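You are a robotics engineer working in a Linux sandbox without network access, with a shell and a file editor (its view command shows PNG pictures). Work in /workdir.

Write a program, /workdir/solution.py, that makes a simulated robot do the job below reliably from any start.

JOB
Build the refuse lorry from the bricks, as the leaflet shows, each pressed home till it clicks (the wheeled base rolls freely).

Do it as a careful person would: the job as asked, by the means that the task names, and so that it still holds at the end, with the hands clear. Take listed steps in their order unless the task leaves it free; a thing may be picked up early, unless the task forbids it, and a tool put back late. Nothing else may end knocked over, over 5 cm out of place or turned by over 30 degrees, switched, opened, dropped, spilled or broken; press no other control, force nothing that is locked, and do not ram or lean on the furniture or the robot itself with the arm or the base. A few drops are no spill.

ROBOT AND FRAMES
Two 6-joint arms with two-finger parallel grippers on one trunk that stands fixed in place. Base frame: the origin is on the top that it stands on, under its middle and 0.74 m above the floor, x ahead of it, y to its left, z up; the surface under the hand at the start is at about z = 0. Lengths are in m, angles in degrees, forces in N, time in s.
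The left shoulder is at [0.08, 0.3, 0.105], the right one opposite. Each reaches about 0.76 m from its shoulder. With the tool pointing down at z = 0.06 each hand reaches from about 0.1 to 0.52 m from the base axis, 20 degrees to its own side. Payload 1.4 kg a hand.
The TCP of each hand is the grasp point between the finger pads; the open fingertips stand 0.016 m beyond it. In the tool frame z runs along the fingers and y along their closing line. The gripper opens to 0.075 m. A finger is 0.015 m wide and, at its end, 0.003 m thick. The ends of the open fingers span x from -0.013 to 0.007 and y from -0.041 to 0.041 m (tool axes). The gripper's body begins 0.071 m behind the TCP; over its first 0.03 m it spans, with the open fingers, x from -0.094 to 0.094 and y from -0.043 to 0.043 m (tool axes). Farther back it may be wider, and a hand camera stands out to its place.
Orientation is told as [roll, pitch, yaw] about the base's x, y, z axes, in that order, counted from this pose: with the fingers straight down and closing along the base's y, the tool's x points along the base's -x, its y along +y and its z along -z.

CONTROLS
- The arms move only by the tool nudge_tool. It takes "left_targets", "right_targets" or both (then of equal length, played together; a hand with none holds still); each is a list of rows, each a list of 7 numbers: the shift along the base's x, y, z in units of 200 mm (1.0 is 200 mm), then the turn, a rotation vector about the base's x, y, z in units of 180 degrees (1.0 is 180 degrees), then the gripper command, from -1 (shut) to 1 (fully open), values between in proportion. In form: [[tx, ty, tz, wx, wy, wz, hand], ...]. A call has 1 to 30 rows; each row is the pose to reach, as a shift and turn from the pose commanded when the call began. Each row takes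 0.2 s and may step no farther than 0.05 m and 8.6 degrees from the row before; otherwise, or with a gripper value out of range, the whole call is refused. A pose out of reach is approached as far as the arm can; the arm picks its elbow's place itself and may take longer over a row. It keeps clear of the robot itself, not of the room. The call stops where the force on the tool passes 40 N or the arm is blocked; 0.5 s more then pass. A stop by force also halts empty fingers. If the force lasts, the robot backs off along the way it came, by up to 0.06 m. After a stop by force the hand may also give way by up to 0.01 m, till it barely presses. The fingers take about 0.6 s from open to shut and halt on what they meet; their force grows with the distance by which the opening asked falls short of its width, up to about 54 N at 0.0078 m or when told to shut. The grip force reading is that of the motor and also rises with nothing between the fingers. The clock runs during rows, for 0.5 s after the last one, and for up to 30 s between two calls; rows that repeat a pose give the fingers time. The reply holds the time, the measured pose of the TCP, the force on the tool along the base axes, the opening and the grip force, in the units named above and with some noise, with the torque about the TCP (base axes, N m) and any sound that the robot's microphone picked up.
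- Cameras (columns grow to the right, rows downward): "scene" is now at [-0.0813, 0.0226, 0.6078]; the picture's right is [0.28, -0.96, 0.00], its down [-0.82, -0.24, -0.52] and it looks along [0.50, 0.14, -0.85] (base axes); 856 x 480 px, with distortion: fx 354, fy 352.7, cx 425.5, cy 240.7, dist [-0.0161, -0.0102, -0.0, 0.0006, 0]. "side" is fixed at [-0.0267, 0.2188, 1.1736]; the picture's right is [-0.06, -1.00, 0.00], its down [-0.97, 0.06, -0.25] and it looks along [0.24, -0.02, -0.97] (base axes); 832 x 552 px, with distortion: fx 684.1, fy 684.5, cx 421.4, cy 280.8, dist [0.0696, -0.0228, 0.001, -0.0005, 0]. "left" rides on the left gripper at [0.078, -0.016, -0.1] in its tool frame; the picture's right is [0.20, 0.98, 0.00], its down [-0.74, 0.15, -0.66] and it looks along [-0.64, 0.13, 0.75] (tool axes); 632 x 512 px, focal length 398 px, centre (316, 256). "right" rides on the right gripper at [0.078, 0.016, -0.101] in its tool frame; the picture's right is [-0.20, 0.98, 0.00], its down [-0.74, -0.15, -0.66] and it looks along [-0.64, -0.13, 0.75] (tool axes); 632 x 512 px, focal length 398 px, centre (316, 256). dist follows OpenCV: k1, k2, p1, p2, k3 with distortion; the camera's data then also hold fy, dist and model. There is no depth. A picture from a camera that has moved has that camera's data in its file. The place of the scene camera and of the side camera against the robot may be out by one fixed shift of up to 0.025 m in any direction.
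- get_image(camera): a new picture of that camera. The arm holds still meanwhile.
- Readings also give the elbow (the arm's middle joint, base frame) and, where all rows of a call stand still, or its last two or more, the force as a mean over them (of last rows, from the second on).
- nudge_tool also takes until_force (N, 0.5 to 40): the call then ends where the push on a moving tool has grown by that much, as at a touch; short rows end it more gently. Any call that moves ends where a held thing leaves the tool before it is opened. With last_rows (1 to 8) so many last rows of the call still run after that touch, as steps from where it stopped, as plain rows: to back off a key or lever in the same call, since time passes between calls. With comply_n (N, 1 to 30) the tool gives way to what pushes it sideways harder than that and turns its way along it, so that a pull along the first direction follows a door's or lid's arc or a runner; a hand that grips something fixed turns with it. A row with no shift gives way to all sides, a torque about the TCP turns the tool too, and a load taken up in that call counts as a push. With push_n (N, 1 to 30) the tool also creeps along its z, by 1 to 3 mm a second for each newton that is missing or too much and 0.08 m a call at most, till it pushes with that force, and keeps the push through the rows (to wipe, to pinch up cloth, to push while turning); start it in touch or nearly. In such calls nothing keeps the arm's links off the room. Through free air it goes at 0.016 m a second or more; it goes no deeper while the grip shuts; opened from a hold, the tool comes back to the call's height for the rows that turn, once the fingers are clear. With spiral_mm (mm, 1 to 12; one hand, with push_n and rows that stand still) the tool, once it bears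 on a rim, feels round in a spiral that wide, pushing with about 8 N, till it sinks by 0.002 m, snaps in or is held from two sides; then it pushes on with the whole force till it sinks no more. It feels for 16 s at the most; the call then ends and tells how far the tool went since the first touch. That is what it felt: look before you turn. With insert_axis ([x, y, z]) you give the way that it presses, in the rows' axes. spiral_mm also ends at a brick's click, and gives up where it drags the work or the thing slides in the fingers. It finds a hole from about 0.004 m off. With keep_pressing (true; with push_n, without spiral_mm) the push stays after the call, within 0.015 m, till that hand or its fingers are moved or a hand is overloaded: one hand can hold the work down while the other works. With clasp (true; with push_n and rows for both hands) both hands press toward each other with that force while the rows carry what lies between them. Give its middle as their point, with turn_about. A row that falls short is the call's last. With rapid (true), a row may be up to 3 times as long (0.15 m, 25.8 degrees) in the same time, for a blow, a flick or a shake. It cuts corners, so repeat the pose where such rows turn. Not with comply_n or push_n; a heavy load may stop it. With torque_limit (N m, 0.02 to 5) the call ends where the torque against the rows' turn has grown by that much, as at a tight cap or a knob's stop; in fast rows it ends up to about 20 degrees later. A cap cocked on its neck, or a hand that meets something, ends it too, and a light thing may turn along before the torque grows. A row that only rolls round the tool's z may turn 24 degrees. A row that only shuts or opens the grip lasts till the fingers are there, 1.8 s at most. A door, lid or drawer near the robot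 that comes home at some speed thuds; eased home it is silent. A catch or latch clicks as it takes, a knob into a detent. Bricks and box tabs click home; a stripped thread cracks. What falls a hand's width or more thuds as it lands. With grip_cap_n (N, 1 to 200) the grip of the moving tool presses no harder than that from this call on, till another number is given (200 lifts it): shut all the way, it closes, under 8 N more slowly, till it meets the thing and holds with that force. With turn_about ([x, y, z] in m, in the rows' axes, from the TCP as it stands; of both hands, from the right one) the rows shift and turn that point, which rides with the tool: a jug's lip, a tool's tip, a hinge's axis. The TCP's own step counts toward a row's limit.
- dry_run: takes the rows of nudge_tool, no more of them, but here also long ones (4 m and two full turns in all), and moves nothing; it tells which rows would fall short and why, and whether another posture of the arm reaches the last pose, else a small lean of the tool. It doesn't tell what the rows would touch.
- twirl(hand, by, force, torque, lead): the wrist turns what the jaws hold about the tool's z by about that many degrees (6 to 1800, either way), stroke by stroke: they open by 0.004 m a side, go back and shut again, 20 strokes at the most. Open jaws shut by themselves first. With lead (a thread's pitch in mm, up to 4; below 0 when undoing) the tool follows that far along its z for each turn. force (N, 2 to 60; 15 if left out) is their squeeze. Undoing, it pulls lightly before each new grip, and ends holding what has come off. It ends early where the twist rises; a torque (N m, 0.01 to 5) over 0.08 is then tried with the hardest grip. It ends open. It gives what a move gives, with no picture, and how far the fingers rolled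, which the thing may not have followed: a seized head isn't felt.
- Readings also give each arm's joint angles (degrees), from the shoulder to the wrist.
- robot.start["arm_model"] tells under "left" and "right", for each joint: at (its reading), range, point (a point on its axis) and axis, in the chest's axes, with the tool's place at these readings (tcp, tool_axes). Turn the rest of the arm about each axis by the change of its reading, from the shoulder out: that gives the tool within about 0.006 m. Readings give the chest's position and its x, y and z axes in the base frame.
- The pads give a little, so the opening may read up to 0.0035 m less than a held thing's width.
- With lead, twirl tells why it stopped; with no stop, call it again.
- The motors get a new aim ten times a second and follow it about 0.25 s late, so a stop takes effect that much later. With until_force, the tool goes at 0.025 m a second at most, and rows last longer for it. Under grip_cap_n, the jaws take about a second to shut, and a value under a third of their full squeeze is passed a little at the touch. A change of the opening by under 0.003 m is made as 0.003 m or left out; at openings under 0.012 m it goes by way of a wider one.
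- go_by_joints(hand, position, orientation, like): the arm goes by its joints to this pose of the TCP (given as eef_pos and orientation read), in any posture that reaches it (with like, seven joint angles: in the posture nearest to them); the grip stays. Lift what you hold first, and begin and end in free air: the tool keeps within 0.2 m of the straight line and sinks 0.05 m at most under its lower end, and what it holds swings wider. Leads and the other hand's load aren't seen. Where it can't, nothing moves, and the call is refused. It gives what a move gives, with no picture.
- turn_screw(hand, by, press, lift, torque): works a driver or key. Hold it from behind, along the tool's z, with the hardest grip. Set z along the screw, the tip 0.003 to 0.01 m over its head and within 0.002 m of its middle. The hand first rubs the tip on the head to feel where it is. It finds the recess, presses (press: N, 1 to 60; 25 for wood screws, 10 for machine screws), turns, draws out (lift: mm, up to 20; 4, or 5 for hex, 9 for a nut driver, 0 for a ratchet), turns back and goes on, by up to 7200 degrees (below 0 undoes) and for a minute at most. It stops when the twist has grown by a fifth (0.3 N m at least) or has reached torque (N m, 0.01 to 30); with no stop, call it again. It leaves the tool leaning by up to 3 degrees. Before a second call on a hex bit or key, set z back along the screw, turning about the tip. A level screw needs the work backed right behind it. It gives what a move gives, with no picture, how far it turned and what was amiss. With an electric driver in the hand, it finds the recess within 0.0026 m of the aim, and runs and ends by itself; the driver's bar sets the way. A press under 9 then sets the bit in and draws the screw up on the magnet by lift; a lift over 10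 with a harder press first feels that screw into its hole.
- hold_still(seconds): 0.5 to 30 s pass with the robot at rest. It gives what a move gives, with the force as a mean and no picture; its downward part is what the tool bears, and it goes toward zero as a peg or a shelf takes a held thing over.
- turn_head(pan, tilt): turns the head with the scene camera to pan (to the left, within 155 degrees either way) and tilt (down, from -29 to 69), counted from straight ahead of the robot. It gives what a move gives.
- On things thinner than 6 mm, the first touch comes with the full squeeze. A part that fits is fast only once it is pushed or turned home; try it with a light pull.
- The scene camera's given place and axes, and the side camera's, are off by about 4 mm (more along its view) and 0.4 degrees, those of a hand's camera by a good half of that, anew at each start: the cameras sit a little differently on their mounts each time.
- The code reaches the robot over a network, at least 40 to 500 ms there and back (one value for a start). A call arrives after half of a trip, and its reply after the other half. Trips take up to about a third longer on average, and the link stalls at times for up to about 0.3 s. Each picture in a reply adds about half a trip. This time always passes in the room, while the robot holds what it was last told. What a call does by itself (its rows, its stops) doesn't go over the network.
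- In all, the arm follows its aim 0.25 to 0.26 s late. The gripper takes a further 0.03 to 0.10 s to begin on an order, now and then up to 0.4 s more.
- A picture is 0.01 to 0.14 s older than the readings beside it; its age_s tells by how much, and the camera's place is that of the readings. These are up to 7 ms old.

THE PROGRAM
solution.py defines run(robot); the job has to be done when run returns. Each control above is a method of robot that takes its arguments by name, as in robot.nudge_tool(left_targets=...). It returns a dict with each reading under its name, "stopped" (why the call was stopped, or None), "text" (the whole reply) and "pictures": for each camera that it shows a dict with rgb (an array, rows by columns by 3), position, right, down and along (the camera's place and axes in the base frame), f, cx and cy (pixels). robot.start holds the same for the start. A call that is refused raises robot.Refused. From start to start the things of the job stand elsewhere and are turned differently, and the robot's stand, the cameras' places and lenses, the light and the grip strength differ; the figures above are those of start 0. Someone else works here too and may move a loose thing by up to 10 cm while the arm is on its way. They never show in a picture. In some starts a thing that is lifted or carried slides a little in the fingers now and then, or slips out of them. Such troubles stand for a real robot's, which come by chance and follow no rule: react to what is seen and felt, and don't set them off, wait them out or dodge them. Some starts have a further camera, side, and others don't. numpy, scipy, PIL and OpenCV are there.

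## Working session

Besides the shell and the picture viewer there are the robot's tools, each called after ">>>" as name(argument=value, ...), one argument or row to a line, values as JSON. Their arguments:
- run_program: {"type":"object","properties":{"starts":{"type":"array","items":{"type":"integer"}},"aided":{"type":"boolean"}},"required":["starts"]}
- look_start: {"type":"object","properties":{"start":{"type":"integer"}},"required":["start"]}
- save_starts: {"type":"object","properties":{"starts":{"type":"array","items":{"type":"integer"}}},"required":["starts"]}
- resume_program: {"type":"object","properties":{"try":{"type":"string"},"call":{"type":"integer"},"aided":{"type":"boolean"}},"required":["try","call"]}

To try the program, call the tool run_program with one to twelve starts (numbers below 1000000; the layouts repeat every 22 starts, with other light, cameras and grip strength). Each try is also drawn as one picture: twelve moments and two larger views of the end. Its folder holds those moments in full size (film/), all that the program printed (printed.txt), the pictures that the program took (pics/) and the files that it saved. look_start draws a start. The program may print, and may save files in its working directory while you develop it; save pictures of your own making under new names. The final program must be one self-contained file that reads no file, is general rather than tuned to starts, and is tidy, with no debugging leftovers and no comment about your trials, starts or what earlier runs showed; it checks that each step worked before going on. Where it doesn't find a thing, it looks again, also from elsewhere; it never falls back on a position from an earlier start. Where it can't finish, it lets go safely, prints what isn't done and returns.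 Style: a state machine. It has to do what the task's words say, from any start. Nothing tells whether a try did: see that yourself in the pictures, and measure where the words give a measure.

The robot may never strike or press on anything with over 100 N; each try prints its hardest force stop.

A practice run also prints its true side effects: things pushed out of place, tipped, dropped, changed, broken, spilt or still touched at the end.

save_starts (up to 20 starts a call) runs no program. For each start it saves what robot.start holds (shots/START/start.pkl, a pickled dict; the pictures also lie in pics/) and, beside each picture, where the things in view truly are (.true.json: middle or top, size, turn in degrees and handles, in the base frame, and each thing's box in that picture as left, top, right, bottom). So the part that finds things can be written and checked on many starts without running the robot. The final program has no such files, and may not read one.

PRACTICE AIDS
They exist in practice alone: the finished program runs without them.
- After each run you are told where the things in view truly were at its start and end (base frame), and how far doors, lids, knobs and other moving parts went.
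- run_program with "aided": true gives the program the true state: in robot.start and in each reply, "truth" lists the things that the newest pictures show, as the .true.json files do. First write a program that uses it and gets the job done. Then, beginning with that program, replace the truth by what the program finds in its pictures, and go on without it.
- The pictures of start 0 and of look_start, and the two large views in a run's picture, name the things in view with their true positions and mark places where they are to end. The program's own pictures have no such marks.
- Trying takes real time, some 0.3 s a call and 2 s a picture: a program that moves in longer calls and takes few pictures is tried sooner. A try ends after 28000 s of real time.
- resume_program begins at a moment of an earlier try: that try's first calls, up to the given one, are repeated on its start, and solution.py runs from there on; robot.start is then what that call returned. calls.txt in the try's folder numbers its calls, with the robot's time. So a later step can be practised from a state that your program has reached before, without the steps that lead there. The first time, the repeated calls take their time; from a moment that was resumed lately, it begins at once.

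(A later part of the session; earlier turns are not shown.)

```bash
cd /workdir && cat dev/src/44_room.py dev/src/46_world.py
```

```text
# ---------------------------------------------------------------- the room

class Trouble(Exception):
    """A step did not go as planned."""


class Room:
    """The table, the walls round it, the leaflet and the robot's own fixed parts, from the head's pictures."""

    CELL = 4 * MM
    LEAFLET_WIDTH, LEAFLET_DEPTH, LEAFLET_HEIGHT = 0.42, 0.149, 0.257

    def __init__(self, views, feet):
        self.views, self.feet = views, feet
        self.doubt = 30 * MM
        self.plates = [box((-0.036, -0.101, 0), (0.036, 0.101, 0.01)).moved(shift(*foot[:2])) for foot in feet]
        self.mast = [box((-0.045, -0.045, 0), (0.045, 0.045, 0.09)), box((-0.03, -0.03, 0), (0.03, 0.03, 0.6)),
                     box((-0.17, -0.1, 0.5), (0.06, 0.1, 0.75))]
        self.measure()

    def is_table(self, points):
        return np.any([view.sample(view.colours["table"], points) for view in self.views], axis=0)

    def measure(self):
        axis = np.arange(-1.2, 1.2, self.CELL)
        grid = np.dstack(np.meshgrid(axis, axis, indexing="ij") + (np.zeros((len(axis),) * 2),))
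        mask = cv2.morphologyEx(self.is_table(grid).astype(np.uint8), cv2.MORPH_OPEN, np.ones((4, 4)))
        _, labels, stats, _ = cv2.connectedComponentsWithStats(mask)
        largest = 1 + stats[1:, cv2.CC_STAT_AREA].argmax()
        points = grid[labels == largest]
        turn = wrap(cv2.minAreaRect(points[:, :2].astype(np.float32))[2] * DEG, np.pi / 2)
        self.frame = flat(0, 0, turn)
        self.low, self.high = np.percentile(apply(inv(self.frame), points), [0.1, 99.9], axis=0)
        self.fixtures = self.walls() + [self.find_leaflet()]

    def walls(self):
        """Every edge of the table counts as a wall, but for those at which the robot is mounted."""
        own = apply(inv(self.frame), self.feet)
        walls = []
        for axis, sign in itertools.product((0, 1), (-1, 1)):
            edge = (self.high if sign > 0 else self.low)[axis]
            if sign > 0 or own[:, axis].min() - edge > 0.25:
                low, high = np.full(3, -2.0), np.full(3, 2.0)
                (low if sign > 0 else high)[axis] = edge
                walls.append(box(low, high).moved(self.frame))
        return walls

    def on_table(self, points, inset=0.0):
        local = apply(inv(self.frame), points)[..., :2]
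        return ((local > self.low[:2] + inset) & (local < self.high[:2] - inset)).all(-1)

    def is_open(self, points, margin=0.0):
        """Which of these points on the table have nothing fixed within the margin."""
        fixed = Obstacles((self.fixtures + self.plates + self.mast, margin))
        level = points.reshape(-1, 3) * [1, 1, 0] + 5 * MM * UP
        return self.on_table(points, margin) & (fixed.distance(level) > 0).reshape(points.shape[:-1])

    def find_leaflet(self):
        """Its foot is the stretch of its width that has the table before it and hides the table behind it."""
        xs, ys = np.arange(0.15, 1.0, self.CELL), np.arange(-1.0, 1.0, self.CELL)
        grid = np.dstack(np.meshgrid(xs, ys, indexing="ij") + (np.zeros((len(xs), len(ys))),))
        span = int(self.LEAFLET_WIDTH / self.CELL)
        best = (-1, None)
        for turn in np.arange(-30, 30.1, 1.0) * DEG:
            points = grid @ rz(turn).T
            table = self.is_table(points)
            hidden = ~table & self.on_table(points, 0.01)
            step = cv2.blur((table[:-2] & hidden[2:]).astype(np.float32), (span, 2))
            i, j = np.unravel_index(step.argmax(), step.shape)
            best = max(best, (step[i, j], pose(rz(turn), points[i + 1, j])), key=lambda found: found[0])
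        if best[0] < 0.35:
            raise Trouble("the leaflet is not in sight")
        half = self.LEAFLET_WIDTH / 2 + 10 * MM
        side = [(0, 0), (self.LEAFLET_DEPTH, self.LEAFLET_HEIGHT), (0.3, self.LEAFLET_HEIGHT), (0.3, 0)]
        return Solid([(x, y, z) for x, z in side for y in (-half, half)]).moved(best[1])

    def register(self, things):
        """Shifts the head's camera so that the bright parts fall on their colours, then measures anew."""
        bright = [thing for thing in things if thing.kind.colour not in ("dark", "pale")]
        if len(bright) < 5:
            return
        steps = np.arange(-33, 34, 3) * MM
        shifts = np.array(list(itertools.product(steps, repeat=3)))
        votes = np.zeros(len(shifts))
        for view, colour in itertools.product(self.views, {thing.kind.colour for thing in bright}):
            soft = cv2.GaussianBlur(view.colours[colour].astype(np.float32), (0, 0), 5)
            for thing in (thing for thing in bright if thing.kind.colour == colour):
                votes += view.sample(soft, apply(thing.place(), UP * thing.kind.height * 0.6) - shifts)
        for view in self.views:
            view.camera = shift(*shifts[votes.argmax()]) @ view.camera
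        self.doubt = 6 * MM
        self.measure()


# ---------------------------------------------------------------- the things on the table

class Thing:
    """A part, or the lorry, that rests on the table; rest is its pose over its spot there."""

    LOOSE = np.array([30 * MM, 30 * MM, 20 * DEG])

    def __init__(self, estimate, kind, place, rest=np.eye(4)):
        self.estimate, self.kind, self.shape, self.rest = estimate, kind, kind.shape, rest
        self.last_seen = 0
        self.put(place, self.LOOSE)

    def spot(self):
        return flat(*self.estimate.mean[self.index])

    def place(self):
        return self.spot() @ self.rest

    def middle(self):
        return self.spot()[:3, 3]

    def top(self):
        return apply(self.rest, self.shape.corners())[:, 2].max()

    def put(self, place, spread):
        """Notes that the thing now lies about at this place."""
        self.anchor = flat_terms(place @ inv(self.rest))
        self.index = self.estimate.add(self.anchor, np.diag(np.square(spread)))

    def slopes(self):
        """How its three numbers move it in its own frame."""
        S = np.zeros((6, 3))
        S[:2, :2], S[5, 2] = rz(-self.estimate.mean[self.index[2]])[:2, :2], 1
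        return adjoint(inv(self.rest)) @ S

    def bulk(self, spot=None):
        groups = [self.shape.corners()]
        if self.kind is BASE:
            groups = [BASE.shape.corners(), groups[0][np.abs(groups[0][:, 1]) < BASE.width / 2]]
        return [box_round(corners).moved(self.place() if spot is None else spot @ self.rest) for corners in groups]


def freedom(rest, roam):
    """The covariance, in its own frame, of a thing that may have slid by about roam and turned to match."""
    A = adjoint(inv(rest))
    return A @ np.diag(np.square([roam, roam, 0, 0, 0, roam / 0.06])) @ A.T


class World:
    """What is known of the table: where the things are, and which spots still need a look."""

    RANGE, GOOD = 0.37, 0.6

    def __init__(self):
        self.estimate, self.things, self.room, self.looks = Filter(), [], None, 0
        self.stock = Counter([BASE] + [slot.kind for slot in LEAFLET])
        xs, ys = np.arange(-0.2, 0.85, 0.015), np.arange(-1.05, 1.05, 0.015)
        self.cells = np.array([(x, y, 0.0) for x in xs for y in ys])
        self.unseen = np.zeros(len(self.cells))

    def foretell(self, view, thing):
        """A thing's pose in the camera's frame, the unknowns that it hangs on, their slopes, and its noise."""
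        view.camera = view.calibration.tool(view.q, view.slack) @ view.calibration.mount()
        seen = inv(view.camera) @ thing.place()
        slopes, noise = view.calibration.effects(view.q, view.slack, seen)
        # The swing's slope is taken at a fixed point, or the filter would think it can tell the swing's offset.
        lever = thing.anchor - view.calibration.stated_foot
        slopes[:, 0] = thing.slopes() @ [lever[1], -lever[0], -1]
        return seen, np.r_[view.calibration.index, thing.index], np.c_[slopes, thing.slopes()], noise

    def screens(self, view, thing):
        return [solid.moved(inv(view.camera)) for other in self.things
                if other is not thing and np.linalg.norm(other.middle() - thing.middle()) < 0.15
                for solid in other.bulk()]

    def find(self, view, thing, roam=5 * MM, strain=0.0):
        """Fits a known thing near where it is thought to be; strain allows for an arm that bends under load."""
        seen, index, slopes, noise = self.foretell(view, thing)
        spread = self.estimate.spread(index, slopes) + noise + freedom(thing.rest, roam)
        spread += np.diag(np.square([strain] * 3 + [strain / 0.12] * 3))
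        screens = self.screens(view, thing)
        reach = 2 * np.sqrt(np.trace(spread[:3, :3])) * view.focal / seen[2, 3]
        count = int(np.sqrt(np.trace(spread[3:, 3:])) / (3 * DEG))
        turns = [inv(thing.rest) @ flat(0, 0, i * 5 * DEG) @ thing.rest for i in range(-count, count + 1)]
        _, start = max((view.slide(thing.shape, seen @ turn, reach, screens) for turn in turns), key=lambda s: s[0])
        return view.fit(thing.shape, start, seen, spread, screens)

    def off_by_a_stud(self, view, shape, fit, screens=()):
        """Rows of studs look alike: tries the fits one stud away, and goes on while one is better."""
        loose = np.diag(np.square([3 * MM] * 3 + [1 * DEG] * 3))
        for _ in range(3):
            starts = [fit.seen @ shift(x * PITCH, y * PITCH) for x, y in ((1, 0), (-1, 0), (0, 1), (0, -1))]
            rival = max((view.fit(shape, start, start, loose, screens, (3, 2)) for start in starts), key=lambda f: f.score)
            if rival.score <= fit.score:
                break
            fit = rival
        return fit

    def absorb(self, view, thing, fit):
        """Learns from a sight. One that is out of line is put down to the thing having moved, then to noise."""
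        for attempt in range(5):
            seen, index, slopes, noise = self.foretell(view, thing)
            spread = self.estimate.spread(index, slopes) + noise * 4 ** max(attempt - 1, 0)
            deviation = np.linalg.solve(fit.information + np.linalg.inv(spread), fit.pull(seen))
            if deviation @ np.linalg.solve(spread, deviation) < 30:
                break
            if attempt == 0:
                thing.put(view.camera @ fit.seen, Thing.LOOSE)
        self.estimate.update(index, slopes, spread, fit.information, fit.pull(seen))
        self.foretell(view, thing)
        thing.last_seen = self.looks

    def survey(self, view):
        """Brings the map up to date with a picture from a hand's camera."""
        self.looks += 1
        self.estimate.loosen(view.calibration.index, Calibration.DRIFT)
        explained = np.zeros((view.height, view.width), bool)
        for thing in sorted(self.things, key=lambda thing: np.linalg.norm(thing.middle() - view.camera[:3, 3])):
            explained |= self.revisit(view, thing)
        pixels = np.dstack(np.meshgrid(np.arange(2, view.width, 4), np.arange(2, view.height, 4)))
        ground = view.on_level(pixels)
        near = np.linalg.norm(ground - view.camera[:3, 3], axis=2) < self.RANGE + 0.1
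        usable = (near & self.room.is_open(ground, 2 * MM)).repeat(4, 0).repeat(4, 1)[:view.height, :view.width]
        usable &= view.unscreened
        for colour in ("green", "orange", "blue", "yellow", "plain"):
            for blob in self.blobs(view, view.colours[colour] & usable & ~explained):
                explained |= self.recognise(view, blob, colour, usable & ~explained)
        self.drop_surplus()
        looked = view.sample(view.unscreened, self.cells) & (
            np.linalg.norm(self.cells - view.camera[:3, 3], axis=1) < self.RANGE)
        settled = view.sample(explained | ~grown(~view.colours["table"] & ~explained, 2), self.cells)
        self.unseen[looked] *= np.where(settled[looked], 0.0, 0.5)

    def revisit(self, view, thing):
        """Confirms a known thing, or forgets it if its place is bare. Returns the pixels that it explains."""
        seen = self.foretell(view, thing)[0]
        if seen[2, 3] < 0.05:
            return False
        mask = view.silhouette(apply(seen, thing.shape.corners()))
        shown = mask & view.unscreened
        if shown.sum() < 100 or np.linalg.norm(seen[:3, 3]) > self.RANGE:
            return grown(mask, 8)
        fit = self.find(view, thing)
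        if thing.kind is BASE and fit.share > 0.6:
            fit = self.off_by_a_stud(view, thing.shape, fit, self.screens(view, thing))
        if fit.score > self.GOOD and fit.share > 0.45:
            self.absorb(view, thing, fit)
            return grown(view.silhouette(apply(fit.seen, thing.shape.corners())), 4)
        whole = shown.sum() > 0.6 * cv2.contourArea(view.outline(apply(seen, thing.shape.corners())))
        if whole and thing.kind is not BASE and view.colours["table"][shown].mean() > 0.7:
            self.things.remove(thing)
            self.doubt(thing.middle(), 0.14)
        return False if whole else grown(mask, 4)

    def doubt(self, point, radius):
        near = np.linalg.norm((self.cells - point)[:, :2], axis=1) < radius
        self.unseen[near & self.room.is_open(self.cells, 8 * MM)] = 1.0

    @staticmethod
    def blobs(view, mask):
        mask = cv2.morphologyEx(mask.astype(np.uint8), cv2.MORPH_CLOSE, np.ones((5, 5)))
        count, labels, stats, middles = cv2.connectedComponentsWithStats(
            cv2.morphologyEx(mask, cv2.MORPH_OPEN, np.ones((5, 5))))
        for label in range(1, count):
            distance = np.linalg.norm(view.on_level(middles[label]) - view.camera[:3, 3])
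            if distance < World.RANGE and stats[label, cv2.CC_STAT_AREA] * (distance / view.focal) ** 2 > 3e-4:
                yield labels == label

    def recognise(self, view, blob, colour, usable):
        """Tries each kind of that colour on a blob and takes the best into the map. Returns its pixels."""
        shades = {colour}
        if colour == "plain":
            shades = {"dark" if view.colours["dark"][blob].mean() > 0.3 else "pale"}
        guesses = [(self.guess(view, blob, usable, kind, rest), kind, rest)
                   for kind in KINDS if kind.colour in shades for rest in [np.eye(4)]]
        fit, kind, rest = max(guesses, key=lambda guess: guess[0].evidence())
        if kind is BASE:
            fit = self.off_by_a_stud(view, kind.shape, fit)
        if fit.score < self.GOOD + 0.05 or fit.share < 0.75:
            return False
        thing = Thing(self.estimate, kind, view.camera @ fit.seen, rest)
        self.absorb(view, thing, fit)
        self.things = [other for other in self.things if np.linalg.norm(other.middle() - thing.middle()) > 0.025]
        self.things.append(thing)
        return grown(view.silhouette(apply(fit.seen, kind.shape.corners())), 4)

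    def guess(self, view, blob, usable, kind, rest):
        """The best fit of one kind to a blob, starting from the turns at which their outlines agree."""
        corners = kind.shape.corners()
        x, y, width, height = cv2.boundingRect(blob.astype(np.uint8))
        x, y = max(x - 60, 0), max(y - 60, 0)
        window = np.s_[y:y + height + 120, x:x + width + 120]
        blob, usable = blob[window], usable[window]
        middle = view.on_level(np.argwhere(blob).mean(0)[::-1] + [x, y], apply(rest, corners)[:, 2].max() / 2)

        def overlap(seen):
            mask = cv2.fillConvexPoly(np.zeros(blob.shape, np.uint8), view.outline(apply(seen, corners)) - [x, y], 1)
            return np.count_nonzero(mask & blob) / np.count_nonzero(mask & usable | blob)

        poses = [inv(view.camera) @ flat(*middle[:2], turn) @ rest for turn in np.arange(0, kind.period, 7.5 * DEG)]
        overlaps = np.array([overlap(seen) for seen in poses])
        chosen = [poses[i] for i in np.argsort(-overlaps)[:12] if overlaps[i] > max(0.45, overlaps.max() - 0.12)]
        starts = sorted(((*view.slide(kind.shape, seen, 12), seen) for seen in chosen), key=lambda s: -s[0])
        fits = [Fit(poses[0])]
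        for _, start, seen in starts[:3]:
            slopes, noise = view.calibration.effects(view.q, view.slack, seen)
            spread = self.estimate.spread(view.calibration.index, slopes) + noise + freedom(rest, 20 * MM)
            fits.append(view.fit(kind.shape, start, seen, spread))
        return max((fit for fit in fits if fit.count == 0 or overlap(fit.seen) > 0.5), key=Fit.evidence)

    def drop_surplus(self):
        """Where a kind is in the map too often, one has been moved: the one seen longest ago goes."""
        for kind in KINDS:
            found = sorted((thing for thing in self.things if thing.kind is kind), key=lambda thing: -thing.last_seen)
            for thing in found[self.stock[kind]:]:
                self.things.remove(thing)

    def missing(self):
        return [kind for kind in KINDS if sum(thing.kind is kind for thing in self.things) < self.stock[kind]]
```

```bash
cd /workdir && cat dev/src/50_arm.py dev/src/60_search.py
```

```text
# ---------------------------------------------------------------- one arm

def joint_path(stops):
    """Joint readings from stop to stop, with a pause at each so that no corner is cut."""
    path = []
    for start, end in zip(stops, stops[1:]):
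        count = int(np.abs((end - start) / [5, 5, 5, 7, 7, 7]).max() / DEG) + 1
        path += [start + (end - start) * (i + 1) / count for i in range(count)] + [end]
    return path


def tucked(swing, twist=0.0):
    return np.array([swing, -15 * DEG, 5 * DEG, -10 * DEG, 0, twist])


def parked(swing):
    return np.array([swing, -10 * DEG, -45 * DEG, -10 * DEG, 0, 0])


class Load:
    """A thing in the hand; seat is its pose in the tool frame."""

    SNUG = np.diag(np.square([0.25 * MM] * 3 + [0.35 * DEG] * 3))
    SLIDING = np.diag(np.square([4 * MM, 1.5 * MM, 4 * MM, 0.8 * DEG, 6 * DEG, 0.8 * DEG]))

    def __init__(self, thing, seat):
        self.thing, self.seat, self.score = thing, seat, None
        self.reference = None

    def balls(self):
        corners = self.thing.shape.corners()
        low, high = corners.min(0), corners.max(0)
        grid = [np.linspace(a, b, int((b - a) / 0.02) + 2) for a, b in zip(low, high)]
        points = apply(self.seat, list(itertools.product(*grid)))
        return np.c_[points, np.zeros(len(points))]

    def sight(self, view, mount, screens=()):
        """Fits the thing in a picture: where it sat before or, failing that, wherever it may have slid."""
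        shape, fit = self.thing.shape, Fit(inv(mount) @ self.seat)
        if self.reference is not None:
            fit = view.fit(shape, self.reference, self.reference, self.SNUG, screens, (3, 3, 2, 2))
        if self.reference is None or fit.share > 0.3 and fit.score < self.score - 0.1:
            to_thing = adjoint(inv(self.seat))
            starts = [inv(mount) @ pose(ry(turn * DEG), (0, 0, sink * MM)) @ self.seat
                      for turn in (0, -6, 6, -14, 14) for sink in (-3, 0, 4, 9)]
            starts = sorted((view.slide(shape, start, 30, screens) for start in starts), key=lambda s: -s[0])
            rival = max((view.fit(shape, start, inv(mount) @ self.seat, to_thing @ self.SLIDING @ to_thing.T, screens)
                         for _, start in starts[:4]), key=lambda found: found.score)
            if rival.score > fit.score + 0.05:
                fit, self.reference, self.score = rival, rival.seen, rival.score
        self.seat = mount @ fit.seen
        return fit


class Arm:
    """Moves one arm in terms of its joint readings, making up for the joints' friction."""

    FLOOR = 50 * MM

    def __init__(self, robot, side, world):
        self.robot, self.side, self.world = robot, side, world
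        self.foot = np.r_[robot.start["arm_model"][side]["point"][0][:2], robot.start["chest position"][2]]
        self.other, self.load = None, None
        self.slack, self.grip = np.zeros(6), 1.0
        self.break_away = np.array([1, 1, 1, 0.9, 1.15, 1.0]) * DEG
        self.take(robot.start)
        self.aim = self.q.copy()
        mount = inv(forward(self.q, self.foot)) @ camera_pose(robot.start["pictures"][side])
        self.calibration = Calibration(world.estimate, self.foot, mount, self.q)

    def take(self, reply):
        roll, pitch, yaw = np.array(reply[self.side + "_orientation"]) * DEG
        self.q = inverse(pose(rz(yaw) @ ry(pitch) @ rx(roll) @ DOWN, reply[self.side + "_eef_pos"]), self.foot)
        self.gap = reply[self.side + "_finger_gap"]
        self.force = np.array(reply[self.side + "_contact_force"])
        return reply

    def tool(self):
        return self.calibration.tool(self.q, self.slack)

    def solve(self, T, margin=0.0):
        """The readings at which the TCP truly has the pose T, or None where it cannot."""
        q = self.calibration.readings_for(T)
        if q is None or (q < LOWEST + margin).any() or (q > HIGHEST - margin).any():
            return None
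        return q

    def look(self, background=None):
        """A picture, with the load fitted in it; background is a thing that may hide a part of the load."""
        view = View(self.robot.get_image(camera=self.side)["pictures"][self.side])
        self.q = inverse(view.camera @ inv(self.calibration.stated_mount), self.foot)
        view.calibration, view.q, view.slack = self.calibration, self.q, self.slack
        mount = self.calibration.mount()
        view.camera = self.tool() @ mount
        view.screens = [solid.moved(inv(mount)) for solid in finger_solids(self.gap)]
        view.last_row = int(0.8 * view.height)
        if self.load is not None:
            solids = [] if background is None else background.shape.solids
            view.load = self.load.sight(view, mount, [s.moved(inv(view.camera) @ background.place()) for s in solids])
            view.screens += [solid.moved(view.load.seen) for solid in self.load.thing.shape.solids]
            if self.load.thing.shape.studs:
                studs = np.array(self.load.thing.shape.studs) - UP * STUD / 2
                view.screens.append(box_round(studs, np.array([STUD_OUTER, STUD_OUTER, STUD / 2])).moved(view.load.seen))
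        return view

    # Keeping clear of things.

    def bulk(self):
        """Two boxes round the arm as it stands."""
        points, _, T = chain(self.q, self.foot)
        frame = pose(rz(self.q[0]), self.foot)
        links = link_balls(points)[:, :3]
        column = np.r_[links[:3], [self.foot * [1, 1, 0]]]
        reach = np.r_[links[2:], apply(T, hand_balls(self.gap, self.side)[:, :3])]
        return [box_round(apply(inv(frame), group), 0.045).moved(frame) for group in (column, reach)]

    def obstacles(self, margin, without=()):
        room = self.world.room
        things = [solid for thing in self.world.things if thing not in without for solid in thing.bulk()]
        return Obstacles((room.fixtures, margin + room.doubt), (room.plates + things, margin),
                         (room.mast + self.other.bulk(), 20 * MM))

    def balls(self, gap=None, load=None):
        """The hand, with its load, as balls in the tool frame."""
        balls, load = hand_balls(gap or self.gap, self.side), load or self.load
        return balls if load is None else np.r_[balls, load.balls()]

    def clearance(self, q, balls, obstacles, floor):
        """The least room that the arm has at q, against obstacles, a floor and its own upper arm."""
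        points, _, T = self.calibration.chain(q)
        hand = np.c_[apply(T, balls[:, :3]), balls[:, 3]]
        return min(obstacles.clearance(np.r_[hand, link_balls(points)]), (hand[:, 2] - hand[:, 3]).min() - floor,
                   self.elbow_room(points, hand) - 40 * MM)

    def elbow_room(self, points, hand):
        ways = ((points[0] * [1, 1, 0], points[0]), (points[1], points[2]))
        return min((segment_distance(hand[:, :3], a, b) - hand[:, 3]).min() for a, b in ways)

    def permits(self, path):
        """Asks the robot, where the hand comes near its body, whether it would follow a path."""
        body, balls = Obstacles((self.world.room.mast + self.other.bulk(), 0)), hand_balls(OPENING, self.side)
        for q in path:
            points, _, T = chain(q, self.foot)
            hand = np.c_[apply(T, balls[:, :3]), balls[:, 3]]
            if min(self.elbow_room(points, hand) - 40 * MM, body.clearance(hand)) < 50 * MM:
                chosen = [path[i] for i in np.unique(np.linspace(0, len(path) - 1, 30).round().astype(int))]
                reply = self.robot.dry_run(**{self.side + "_targets": self.rows(chosen)})
                return "every row is in reach" in reply["text"]
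        return True

    def detours(self, start, goal):
        yield []
        for back in (10, 20):
            lift = np.array([0, -back * DEG, 0, 0, 0, 0])
            yield from ([start + lift], [goal + lift], [start + lift, goal + lift])
        for first, second in itertools.product((start[5], goal[5]), repeat=2):
            yield [tucked(start[0], first), tucked(goal[0], second)]
        chance = np.random.default_rng(self.world.looks)
        for _ in range(60):
            yield [np.clip((end + tucked(end[0], end[5])) / 2 + chance.normal(0, 20 * DEG, 6), LOWEST, HIGHEST)
                   for end in (start, goal)]

    def travel(self, goal, onward=()):
        """Goes to the readings goal through free air; onward is the way that is to follow from there."""
        balls, obstacles = self.balls(), self.obstacles(15 * MM)
        ends = [(end, self.clearance(end, balls, obstacles, self.FLOOR)) for end in (self.q, goal)]

        def clear(q):
            need = min([0.0] + [room - 2 * MM + 0.04 * np.abs(q - end).max() for end, room in ends])
            return self.clearance(q, balls, obstacles, self.FLOOR) >= need

        refusals = 0
        for vias in self.detours(self.q, goal):
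            path = joint_path([self.q, *vias, goal])
            if all(clear(q) for q in path):
                if self.permits(path + list(onward)):
                    return self.follow(path)
                refusals += 1
                if refusals > 4:
                    break
        raise Trouble(f"the {self.side} arm has no free way")

    def hover_for(self, T, rise, balls, obstacles):
        """A pose, higher by rise, from which the hand can come straight to the pose T; or None."""
        for back in (UP, UP - T[:3, 2], -T[:3, 2])[:1 if T[2, 2] < -0.999 else 3]:
            stops = [shift(*back / back[2] * rise * share) @ T for share in (0, 0.2, 0.45, 1)]
            readings = (self.solve(stop, 2 * DEG) for stop in stops)
            if all(q is not None and self.clearance(q, balls, obstacles, -1 * MM) > 0 for q in readings):
                return stops[-1]
        return None

    def park(self):
        if np.abs(self.q - parked(self.q[0])).max() > 3 * DEG:
            self.travel(parked(np.clip(self.q[0] * np.sign(self.foot[1]), -30 * DEG, 10 * DEG) * np.sign(self.foot[1])))

    # Moving.

    def rows(self, aims):
        origin, poses = forward(self.aim, self.foot), [forward(aim, self.foot) for aim in aims]
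        return [np.r_[(T[:3, 3] - origin[:3, 3]) / 0.2, rotvec(T[:3, :3] @ origin[:3, :3].T) / np.pi, self.grip].tolist()
                for T in poses]

    def send(self, aims, **options):
        """Plays joint aims, one a row, splitting rows and calls where they would be too long."""
        steps, last = [], self.aim
        for aim in aims:
            step = log6(inv(forward(last, self.foot)) @ forward(aim, self.foot))
            count = int(max(np.linalg.norm(step[:3]) / 0.042, np.linalg.norm(step[3:]) / (7.5 * DEG))) + 1
            steps += [last + (aim - last) * (i + 1) / count for i in range(count)]
            last = aim
        while steps:
            turns = np.array([np.linalg.norm(row[3:6]) for row in self.rows(steps[:30])])
            count = len(turns) if turns.max() < 0.9 else int(np.argmax(turns >= 0.9))
            reply = self.take(self.robot.nudge_tool(**{self.side + "_targets": self.rows(steps[:count])}, **options))
            self.aim, steps = steps[count - 1], steps[count:]
            if reply["stopped"] or "out of reach" in reply["text"]:
                self.aim = self.q.copy()
                raise Trouble(f"the {self.side} arm fell short: {reply['stopped']}")

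    def follow(self, path):
        """Runs through joint readings; each aim leads by the lag of the joints that are on the move."""
        aims, last, lead = [], self.q, np.zeros(6)
        for q in path:
            moving = np.abs(q - last) > 0.12 * DEG
            lead = np.where(moving, np.sign(q - last), lead)
            last = np.where(moving, q, last)
            aim = q + lead * FRICTION_LAG
            aim[0] += lead[0] * 0.18 * DEG
            aims.append(np.clip(aim, LOWEST - 1.5 * DEG, HIGHEST + 0.5 * DEG))
        self.slack = np.where(lead != 0, lead, self.slack)
        self.send(aims)

    def glide(self, end, pace=0.01):
        self.follow(self.line(self.tool(), end, pace))

    def settle(self):
        """Aims at where the arm is, which stops its creeping and rids the aim of its gathered error."""
        T = forward(self.q, self.foot)
        angles = Rotation.from_matrix(T[:3, :3] @ DOWN).as_euler("xyz", degrees=True)
        try:
            aim = self.q
            self.take(self.robot.go_by_joints(hand=self.side, position=T[:3, 3].tolist(), orientation=angles.tolist()))
            self.aim = aim
        except self.robot.Refused:
            self.send([self.q])

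    def flick(self, change):
        """Turns the wrist's three joints by small angles; the smallest need a pulse that breaks their friction."""
        rest, change = self.q, np.r_[0, 0, 0, change]
        way = np.sign(change)
        if np.abs(change).max() > 0.7 * DEG:
            self.send([rest] + [rest + change + way * FRICTION_LAG * 1.1] * 4 + [rest + change])
        else:
            self.send([rest, rest + way * self.break_away + change / 0.45, rest + change / 2])
            short = np.abs(change) - way * (self.q - rest)
            self.break_away = np.clip(self.break_away + np.clip(short, -0.2 * DEG, 0.2 * DEG) * np.abs(way) * 0.7,
                                      0.5 * DEG, 2 * DEG)
        self.slack = np.where(way != 0, way, self.slack)

    def line(self, start, end, pace):
        """Joint readings along the straight way between two true poses."""
        step = log6(inv(start) @ end)
        count = int(max(np.linalg.norm(step[:3]) / pace, np.linalg.norm(step[3:]) / (6 * DEG))) + 1
        path = [self.solve(between(start, end, (i + 1) / count)) for i in range(count)]
        if any(q is None for q in path):
            raise Trouble("a pose is out of reach")
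        return path

    def leaning(self, q, force, point):
        """The aim at which the arm, held at the readings q, presses with a force at a point."""
        return q + self.calibration.jacobian(q, point)[:3].T @ force / STIFFNESS

    def ask_gap(self, gap):
        self.grip = float(np.clip(2 * gap / OPENING - 1, -1, 1))

    def set_gap(self, gap):
        self.ask_gap(gap)
        self.send([self.aim] * 3)

    def correction(self, have, want):
        """The turns of the shoulder and the wrist that bring a pose that rides on the hand to another."""
        miss = np.r_[want[:3, 3] - have[:3, 3], rotvec(want[:3, :3] @ have[:3, :3].T)[2]]
        return np.linalg.solve(self.calibration.jacobian(self.q, have[:3, 3])[np.ix_([0, 1, 2, 5], [1, 3, 4, 5])], miss)


# ---------------------------------------------------------------- searching the table

class Scout:
    """Picks, for one arm, the poses from which its camera sees most of what still needs a look."""

    STANCES = [(0.22, 0.13, 15), (0.27, 0.15, -5), (0.36, 0.16, -12), (0.46, 0.15, -20), (0.55, 0.14, -30)]

    def __init__(self, arm):
        self.arm, self.world = arm, arm.world
        poses = [pose(rz(swing * DEG) @ ry(pitch * DEG) @ rx(roll * DEG) @ rz(twist * DEG) @ DOWN,
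                      arm.foot * [1, 1, 0] + rz(swing * DEG) @ [out, 0, high])
                 for swing in range(-120, 121, 15) for out, high, pitch in self.STANCES
                 for twist, roll in ((-90, -10), (-45, 10), (0, 0), (45, -10), (90, 10))]
        self.readings = np.array([q for q in map(arm.solve, poses) if q is not None])
        self.tries = np.zeros(len(self.readings))

    def covers(self, q, cells):
        local = apply(inv(self.arm.calibration.tool(q) @ self.arm.calibration.mount()), cells)
        across, down = np.abs(local[:, 0]) / local[:, 2], local[:, 1] / local[:, 2]
        framed = (across < 0.62) & (down > -0.48) & ((down < -0.15) | (across < 0.13) & (down < 0.2))
        return framed & (local[:, 2] > 0) & (np.linalg.norm(local, axis=1) < World.RANGE - 0.04)

    def best(self):
        """The gain and the number of the most telling pose that is free."""
        arm, wanted = self.arm, self.world.unseen > 0.01
        cells, weights = self.world.cells[wanted], self.world.unseen[wanted]
        own = np.linalg.norm(cells - arm.foot, axis=1) < np.linalg.norm(cells - arm.other.foot, axis=1) + 0.1
        weights = weights * np.where(own, 1.0, 0.1)
        gains = np.array([weights[self.covers(q, cells)].sum() for q in self.readings]) * 0.2 ** self.tries
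        gains /= 1 + np.abs((self.readings - arm.q) * [1, 1, 1, 0.3, 0.3, 0.3]).sum(1) / 3
        balls, obstacles = arm.balls(), arm.obstacles(15 * MM)
        for number in np.argsort(-gains):
            if arm.clearance(self.readings[number], balls, obstacles, Arm.FLOOR) > 5 * MM:
                return gains[number], number
        return 0.0, 0

    def visit(self, number):
        self.tries[number] += 1
        self.arm.other.park()
        self.arm.travel(self.readings[number])
        self.world.survey(self.arm.look())
```

```bash
cd /workdir && cat dev/src/70_plans.py; cat dev/debug.py dev/build.py
```

```text
# ---------------------------------------------------------------- planning where to grip and where to put down

class Grasp:
    """A pose of the tool over a thing's spot on the table; a true one serves for building."""

    def __init__(self, tool, width, tips, true):
        self.tool, self.width, self.tips, self.true = tool, width, tips, true
        self.opening = min(width + 16 * MM, OPENING)


def grasps(thing):
    """The ways to grip a thing, the plainest first."""
    kind = thing.kind
    size = np.abs(thing.rest[:3, :3]) @ [kind.length, kind.width, kind.height]
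    found = []
    for quarter, tilt, offset in itertools.product(range(4), range(-48, 49, 8), (0, -1, 1)):
        free, width = size[:2] if quarter % 2 == 0 else size[1::-1]
        by_ends = width > kind.length - 1 * MM
        tips = 8 * MM if size[2] > 10 * MM and (by_ends or kind is not SLOPE) else 1.5 * MM
        along = offset * (free / 2 - 8 * MM)
        if kind is BASE:
            tips, along = max(19 * MM, thing.top() - 70 * MM), offset * 10 * MM
        elif kind.width < 20 * MM and by_ends:
            along = 2.5 * MM
        if width < OPENING - 8 * MM and (offset == 0 or free > 20 * MM and kind is not BEACON):
            tip = (along, 0, tips + 7 * MM * abs(np.sin(tilt * DEG)))
            tool = flat(0, 0, quarter * np.pi / 2) @ pose(ry(tilt * DEG) @ DOWN, tip) @ shift(z=-TIP)
            true = by_ends and tilt == offset == 0 and thing.rest[2, 2] > 0.9
            found.append((abs(tilt) / 16 + 2 * abs(offset) + 0.4 * (not by_ends), Grasp(tool, width, tips, true)))
    return [grasp for _, grasp in sorted(found, key=lambda pair: pair[0])]


def rise_over(thing, grasp):
    return max(60 * MM, thing.top() + 20 * MM - grasp.tips)


class Errand:
    """An arm is to take a thing by a grasp and bring it to a spot on the table or, with none, into the lorry."""

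    def __init__(self, arm, thing, grasp, spot=None):
        self.arm, self.thing, self.grasp, self.spot = arm, thing, grasp, spot


class Planner:
    """Works out errands from the map."""

    ELBOW_ROOM = 35 * MM

    def __init__(self, world, builder):
        self.world, self.builder = world, builder
        self.site = None
        self.failures = []

    def failed_before(self, arm, T):
        return any(side == arm.side and np.abs(T - known)[:3, :3].max() < 0.1
                   and np.abs(T - known)[:3, 3].max() < 12 * MM for side, known in self.failures)

    def usable_grasps(self, arm, thing, spot=None, only_true=False, margin=3 * MM):
        spot = thing.spot() if spot is None else spot
        if np.linalg.norm(spot[:3, 3] - arm.foot) > 0.75:
            return
        obstacles = arm.obstacles(margin, [thing])
        for grasp in grasps(thing):
            T = spot @ grasp.tool
            if (grasp.true or not only_true) and not self.failed_before(arm, T):
                if arm.hover_for(T, rise_over(thing, grasp), arm.balls(grasp.opening), obstacles) is not None:
                    yield grasp

    def can_put(self, arm, load, grasp, spot, obstacles):
        T = spot @ load.thing.rest @ inv(load.seat)
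        return not self.failed_before(arm, T) and arm.hover_for(
            T, rise_over(load.thing, grasp), arm.balls(grasp.opening, load), obstacles) is not None

    def free_spots(self, arm, thing, for_builder):
        """Spots on the table with room round them, those that suit the arms best first."""
        cells = self.world.cells[self.world.room.is_open(self.world.cells, 50 * MM)]
        others = [solid for other in self.world.things if other is not thing for solid in other.bulk()]
        lorry = box((-0.064, -0.047, 0), (0.064, 0.047, 0.1)).moved(self.site)
        room = Obstacles((others, 0), ([lorry], self.ELBOW_ROOM)).distance(cells + 3 * MM * UP)
        room -= np.hypot(thing.kind.length, thing.kind.width) / 2
        reaches = [np.linalg.norm((cells - user.foot)[:, :2], axis=1) for user in (arm, self.builder)]
        cost = np.abs(reaches[0] - 0.32) + np.abs(reaches[1] - 0.32) * (2 if for_builder else 0.3)
        cost += 3 * np.maximum(0.03 - room, 0) + 0.2 * np.linalg.norm(cells - thing.middle(), axis=1)
        cost += np.maximum(0.18 - np.linalg.norm(cells - self.site[:3, 3], axis=1), 0)
        allowed = (room > 4 * MM) & (reaches[0] > 0.2) & (reaches[0] < 0.6)
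        if for_builder:
            allowed &= (reaches[1] > 0.2) & (reaches[1] < 0.44)
        chosen = []
        for cell in cells[allowed][np.argsort(cost[allowed])]:
            if len(chosen) < 25 and all(np.linalg.norm(cell - other) > 25 * MM for other in chosen):
                chosen.append(cell)
        return chosen

    def spot_for(self, arm, load, grasp, for_builder):
        """Where an arm can put a load down; if it is for the builder, so that he can grip it for building."""
        obstacles = arm.obstacles(8 * MM, [load.thing])
        heading = bearing((load.thing.rest @ inv(load.seat))[:3, 1])
        for cell in self.free_spots(arm, load.thing, for_builder):
            for twist in (0, -30, 30, -60, 60, -90, 90):
                spot = flat(*cell[:2], bearing(cell - arm.foot) + (90 + twist) * DEG - heading)
                if self.can_put(arm, load, grasp, spot, obstacles) and (
                        not for_builder or any(self.usable_grasps(self.builder, load.thing, spot, True, 8 * MM))):
                    return spot
        return None

    def carry(self, thing, for_builder):
        """An errand that brings a thing to a free spot."""
        for arm in sorted((self.builder, self.builder.other), key=lambda arm: np.linalg.norm(thing.middle() - arm.foot)):
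            for grasp in itertools.islice(self.usable_grasps(arm, thing), 4):
                spot = self.spot_for(arm, Load(thing, inv(grasp.tool) @ thing.rest), grasp, for_builder)
                if spot is not None:
                    return Errand(arm, thing, grasp, spot)
        return None

    def fetch(self, kind):
        """The next errand on the way to having a part of this kind in the builder's hand."""
        things = sorted((thing for thing in self.world.things if thing.kind is kind),
                        key=lambda thing: np.linalg.norm(thing.middle() - self.site[:3, 3]))
        for thing in things:
            for grasp in self.usable_grasps(self.builder, thing, only_true=True):
                return Errand(self.builder, thing, grasp)
        for for_builder, thing in itertools.product((True, False), things):
            errand = self.carry(thing, for_builder)
            if errand is not None:
                return errand
        raise Trouble(f"no hand can get at the {kind.name}")

    # The building site.

    def facing(self, spot):
        """How far a lorry at this spot is from standing broadside to the builder."""
        return wrap(flat_terms(spot)[2] - bearing(spot[:3, 3] - self.builder.foot) + np.pi / 2)

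    def serves(self, spot, slots, margin):
        """Whether the builder can bring the parts to these slots of a lorry at this spot."""
        arm, room = self.builder, self.world.room
        obstacles = Obstacles((room.fixtures, room.doubt + margin), (room.mast, 20 * MM + margin))
        balls = arm.balls(OPENING)
        for slot in slots:
            seat = inv(pose(rz(np.pi / 2) @ DOWN, (0, 0, 8 * MM + TIP)))
            for turn in (0, np.pi) if slot.kind is SLOPE else (0,):
                T = spot @ slot.pose_for(seat) @ flat(0, 0, turn) @ inv(seat)
                for height in (T[2, 3], max(T[2, 3] + 15 * MM, 0.145 if slot.step > 7 else 0.1)):
                    q = arm.solve(shift(z=height - T[2, 3]) @ T, 1.5 * DEG + margin * 4)
                    if q is None or arm.clearance(q, balls, obstacles, 0) < 15 * MM + margin:
                        return False
        return True

    def in_the_way(self, spot):
        ground = box((-0.064, -0.047, -1), (0.064, 0.047, 1)).moved(spot)
        return [thing for thing in self.world.things if thing.kind is not BASE
                and ground.distance(thing.bulk()[0].corners).min() < self.ELBOW_ROOM]

    def choose_site(self, lorry, slots):
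        """The spot where the lorry is best built: broadside to the builder, with few things to clear away."""
        foot, here = self.builder.foot, lorry.spot()
        spots = [flat(*(foot + rz(swing * DEG) @ [reach, 0, 0])[:2], (swing - 90 + askew) * DEG)
                 for swing in range(-90, 91, 6) for reach in (0.28, 0.3, 0.32, 0.34) for askew in (0, -12, 12)]
        corners = BASE.shape.corners()
        spots = [spot for spot in spots if self.world.room.is_open(apply(spot, corners), 30 * MM).all()]

        def cost(spot):
            return (len(self.in_the_way(spot)) + abs(self.facing(spot)) + 10 * abs(np.linalg.norm((spot[:3, 3] - foot)[:2]) - 0.31)
                    + 2 * np.linalg.norm(spot[:3, 3] - here[:3, 3]) + 8 * max(0.2 - abs(spot[1, 3]), 0))

        ranked = sorted([(cost(spot) + 1, spot) for spot in spots]
                        + [(cost(here), here)] * bool(abs(self.facing(here)) < 20 * DEG), key=lambda pair: pair[0])
        for _, spot in ranked:
            if self.serves(spot, slots, 10 * MM) and (spot is here or self.shift_lorry(lorry, spot) is not None):
                return spot
        raise Trouble("there is no place to build the lorry")

    def shift_lorry(self, lorry, spot):
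        obstacles = self.builder.obstacles(5 * MM, [lorry] + self.in_the_way(spot))
        turns = (0, np.pi) if lorry.shape is BASE.shape else (0,)
        for grasp, turn in itertools.product(itertools.islice(self.usable_grasps(self.builder, lorry), 6), turns):
            if self.can_put(self.builder, Load(lorry, inv(grasp.tool)), grasp, spot @ flat(0, 0, turn), obstacles):
                return Errand(self.builder, lorry, grasp, spot @ flat(0, 0, turn))
        return None
import pickle,time
np.set_printoptions(precision=2,suppress=True,linewidth=200,legacy='1.25')
def show(T): return np.r_[T[:3,3]/MM,rotvec(T[:3,:3])/DEG].round(1)
_log=open('notes.txt','w');_calls=[0]
def note(*a): print(f'[{_calls[0]}]',*a,file=_log,flush=True)
_print=print
def print(*a):
    note('##',*a)
    if not str(a[0]).startswith('Step'): _print(*a)
def _wrap(name):
    f=getattr(Job,name)
    def g(self):
        e=self.errand
        note('>',name,round(time.process_time()),*((e.arm.side,e.thing.kind.name,flat_terms(e.thing.spot())*[1,1,1/DEG],'tilt',round(np.arccos(-e.grasp.tool[2,2])/DEG),'w',e.grasp.width,'to',None if e.spot is None else flat_terms(e.spot)*[1,1,1/DEG]) if name=='reach' else ()))
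        r=f(self)
        if name=='study_base': pickle.dump(dict(heads=[(v.rgb,v.camera,v.focal,v.centre) for v in self.world.room.views],things=[(t.kind.name,t.place()) for t in self.world.things]),open('map.pkl','wb'))
        return r
    g.__name__=name;setattr(Job,name,g)
for _n in 'view_room search study_base decide prepare_site reach grip put_down bring lower align press release recover finish'.split():
    if hasattr(Job,_n): _wrap(_n)
class _Counted:
    def __init__(s,r): s._r=r
    def __getattr__(s,n):
        f=getattr(s._r,n)
        if n in('start','Refused'): return f
        def g(**k):
            _calls[0]+=1;r=f(**k)
            if r.get('stopped') or (n!='dry_run' and 'out of reach' in r['text']): note('!!',n,[l for l in r['text'].split('\n') if not l.startswith(('left_','right_','chest','head','truth'))])
            return r
        return g
def run(robot):
    j=Job(_Counted(robot));j.run();_print('placed',20-len(j.to_do),'cpu',round(time.process_time()))
import sys,glob,os
here=os.path.dirname(os.path.abspath(__file__))
upto=int(os.environ.get('UPTO',99))
files=[f for f in sorted(glob.glob(here+'/src/[0-9][0-9]_*.py')) if int(os.path.basename(f)[:2])<=upto]
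text=''.join(open(f).read() for f in files)
open(here+'/lib.py','w').write(text)
text=text.rstrip('\n')+'\n'+''.join('\n\n'+open(f).read() for f in sys.argv[1:])
open(os.environ.get('OUT',here+'/../solution.py'),'w').write(text)
```

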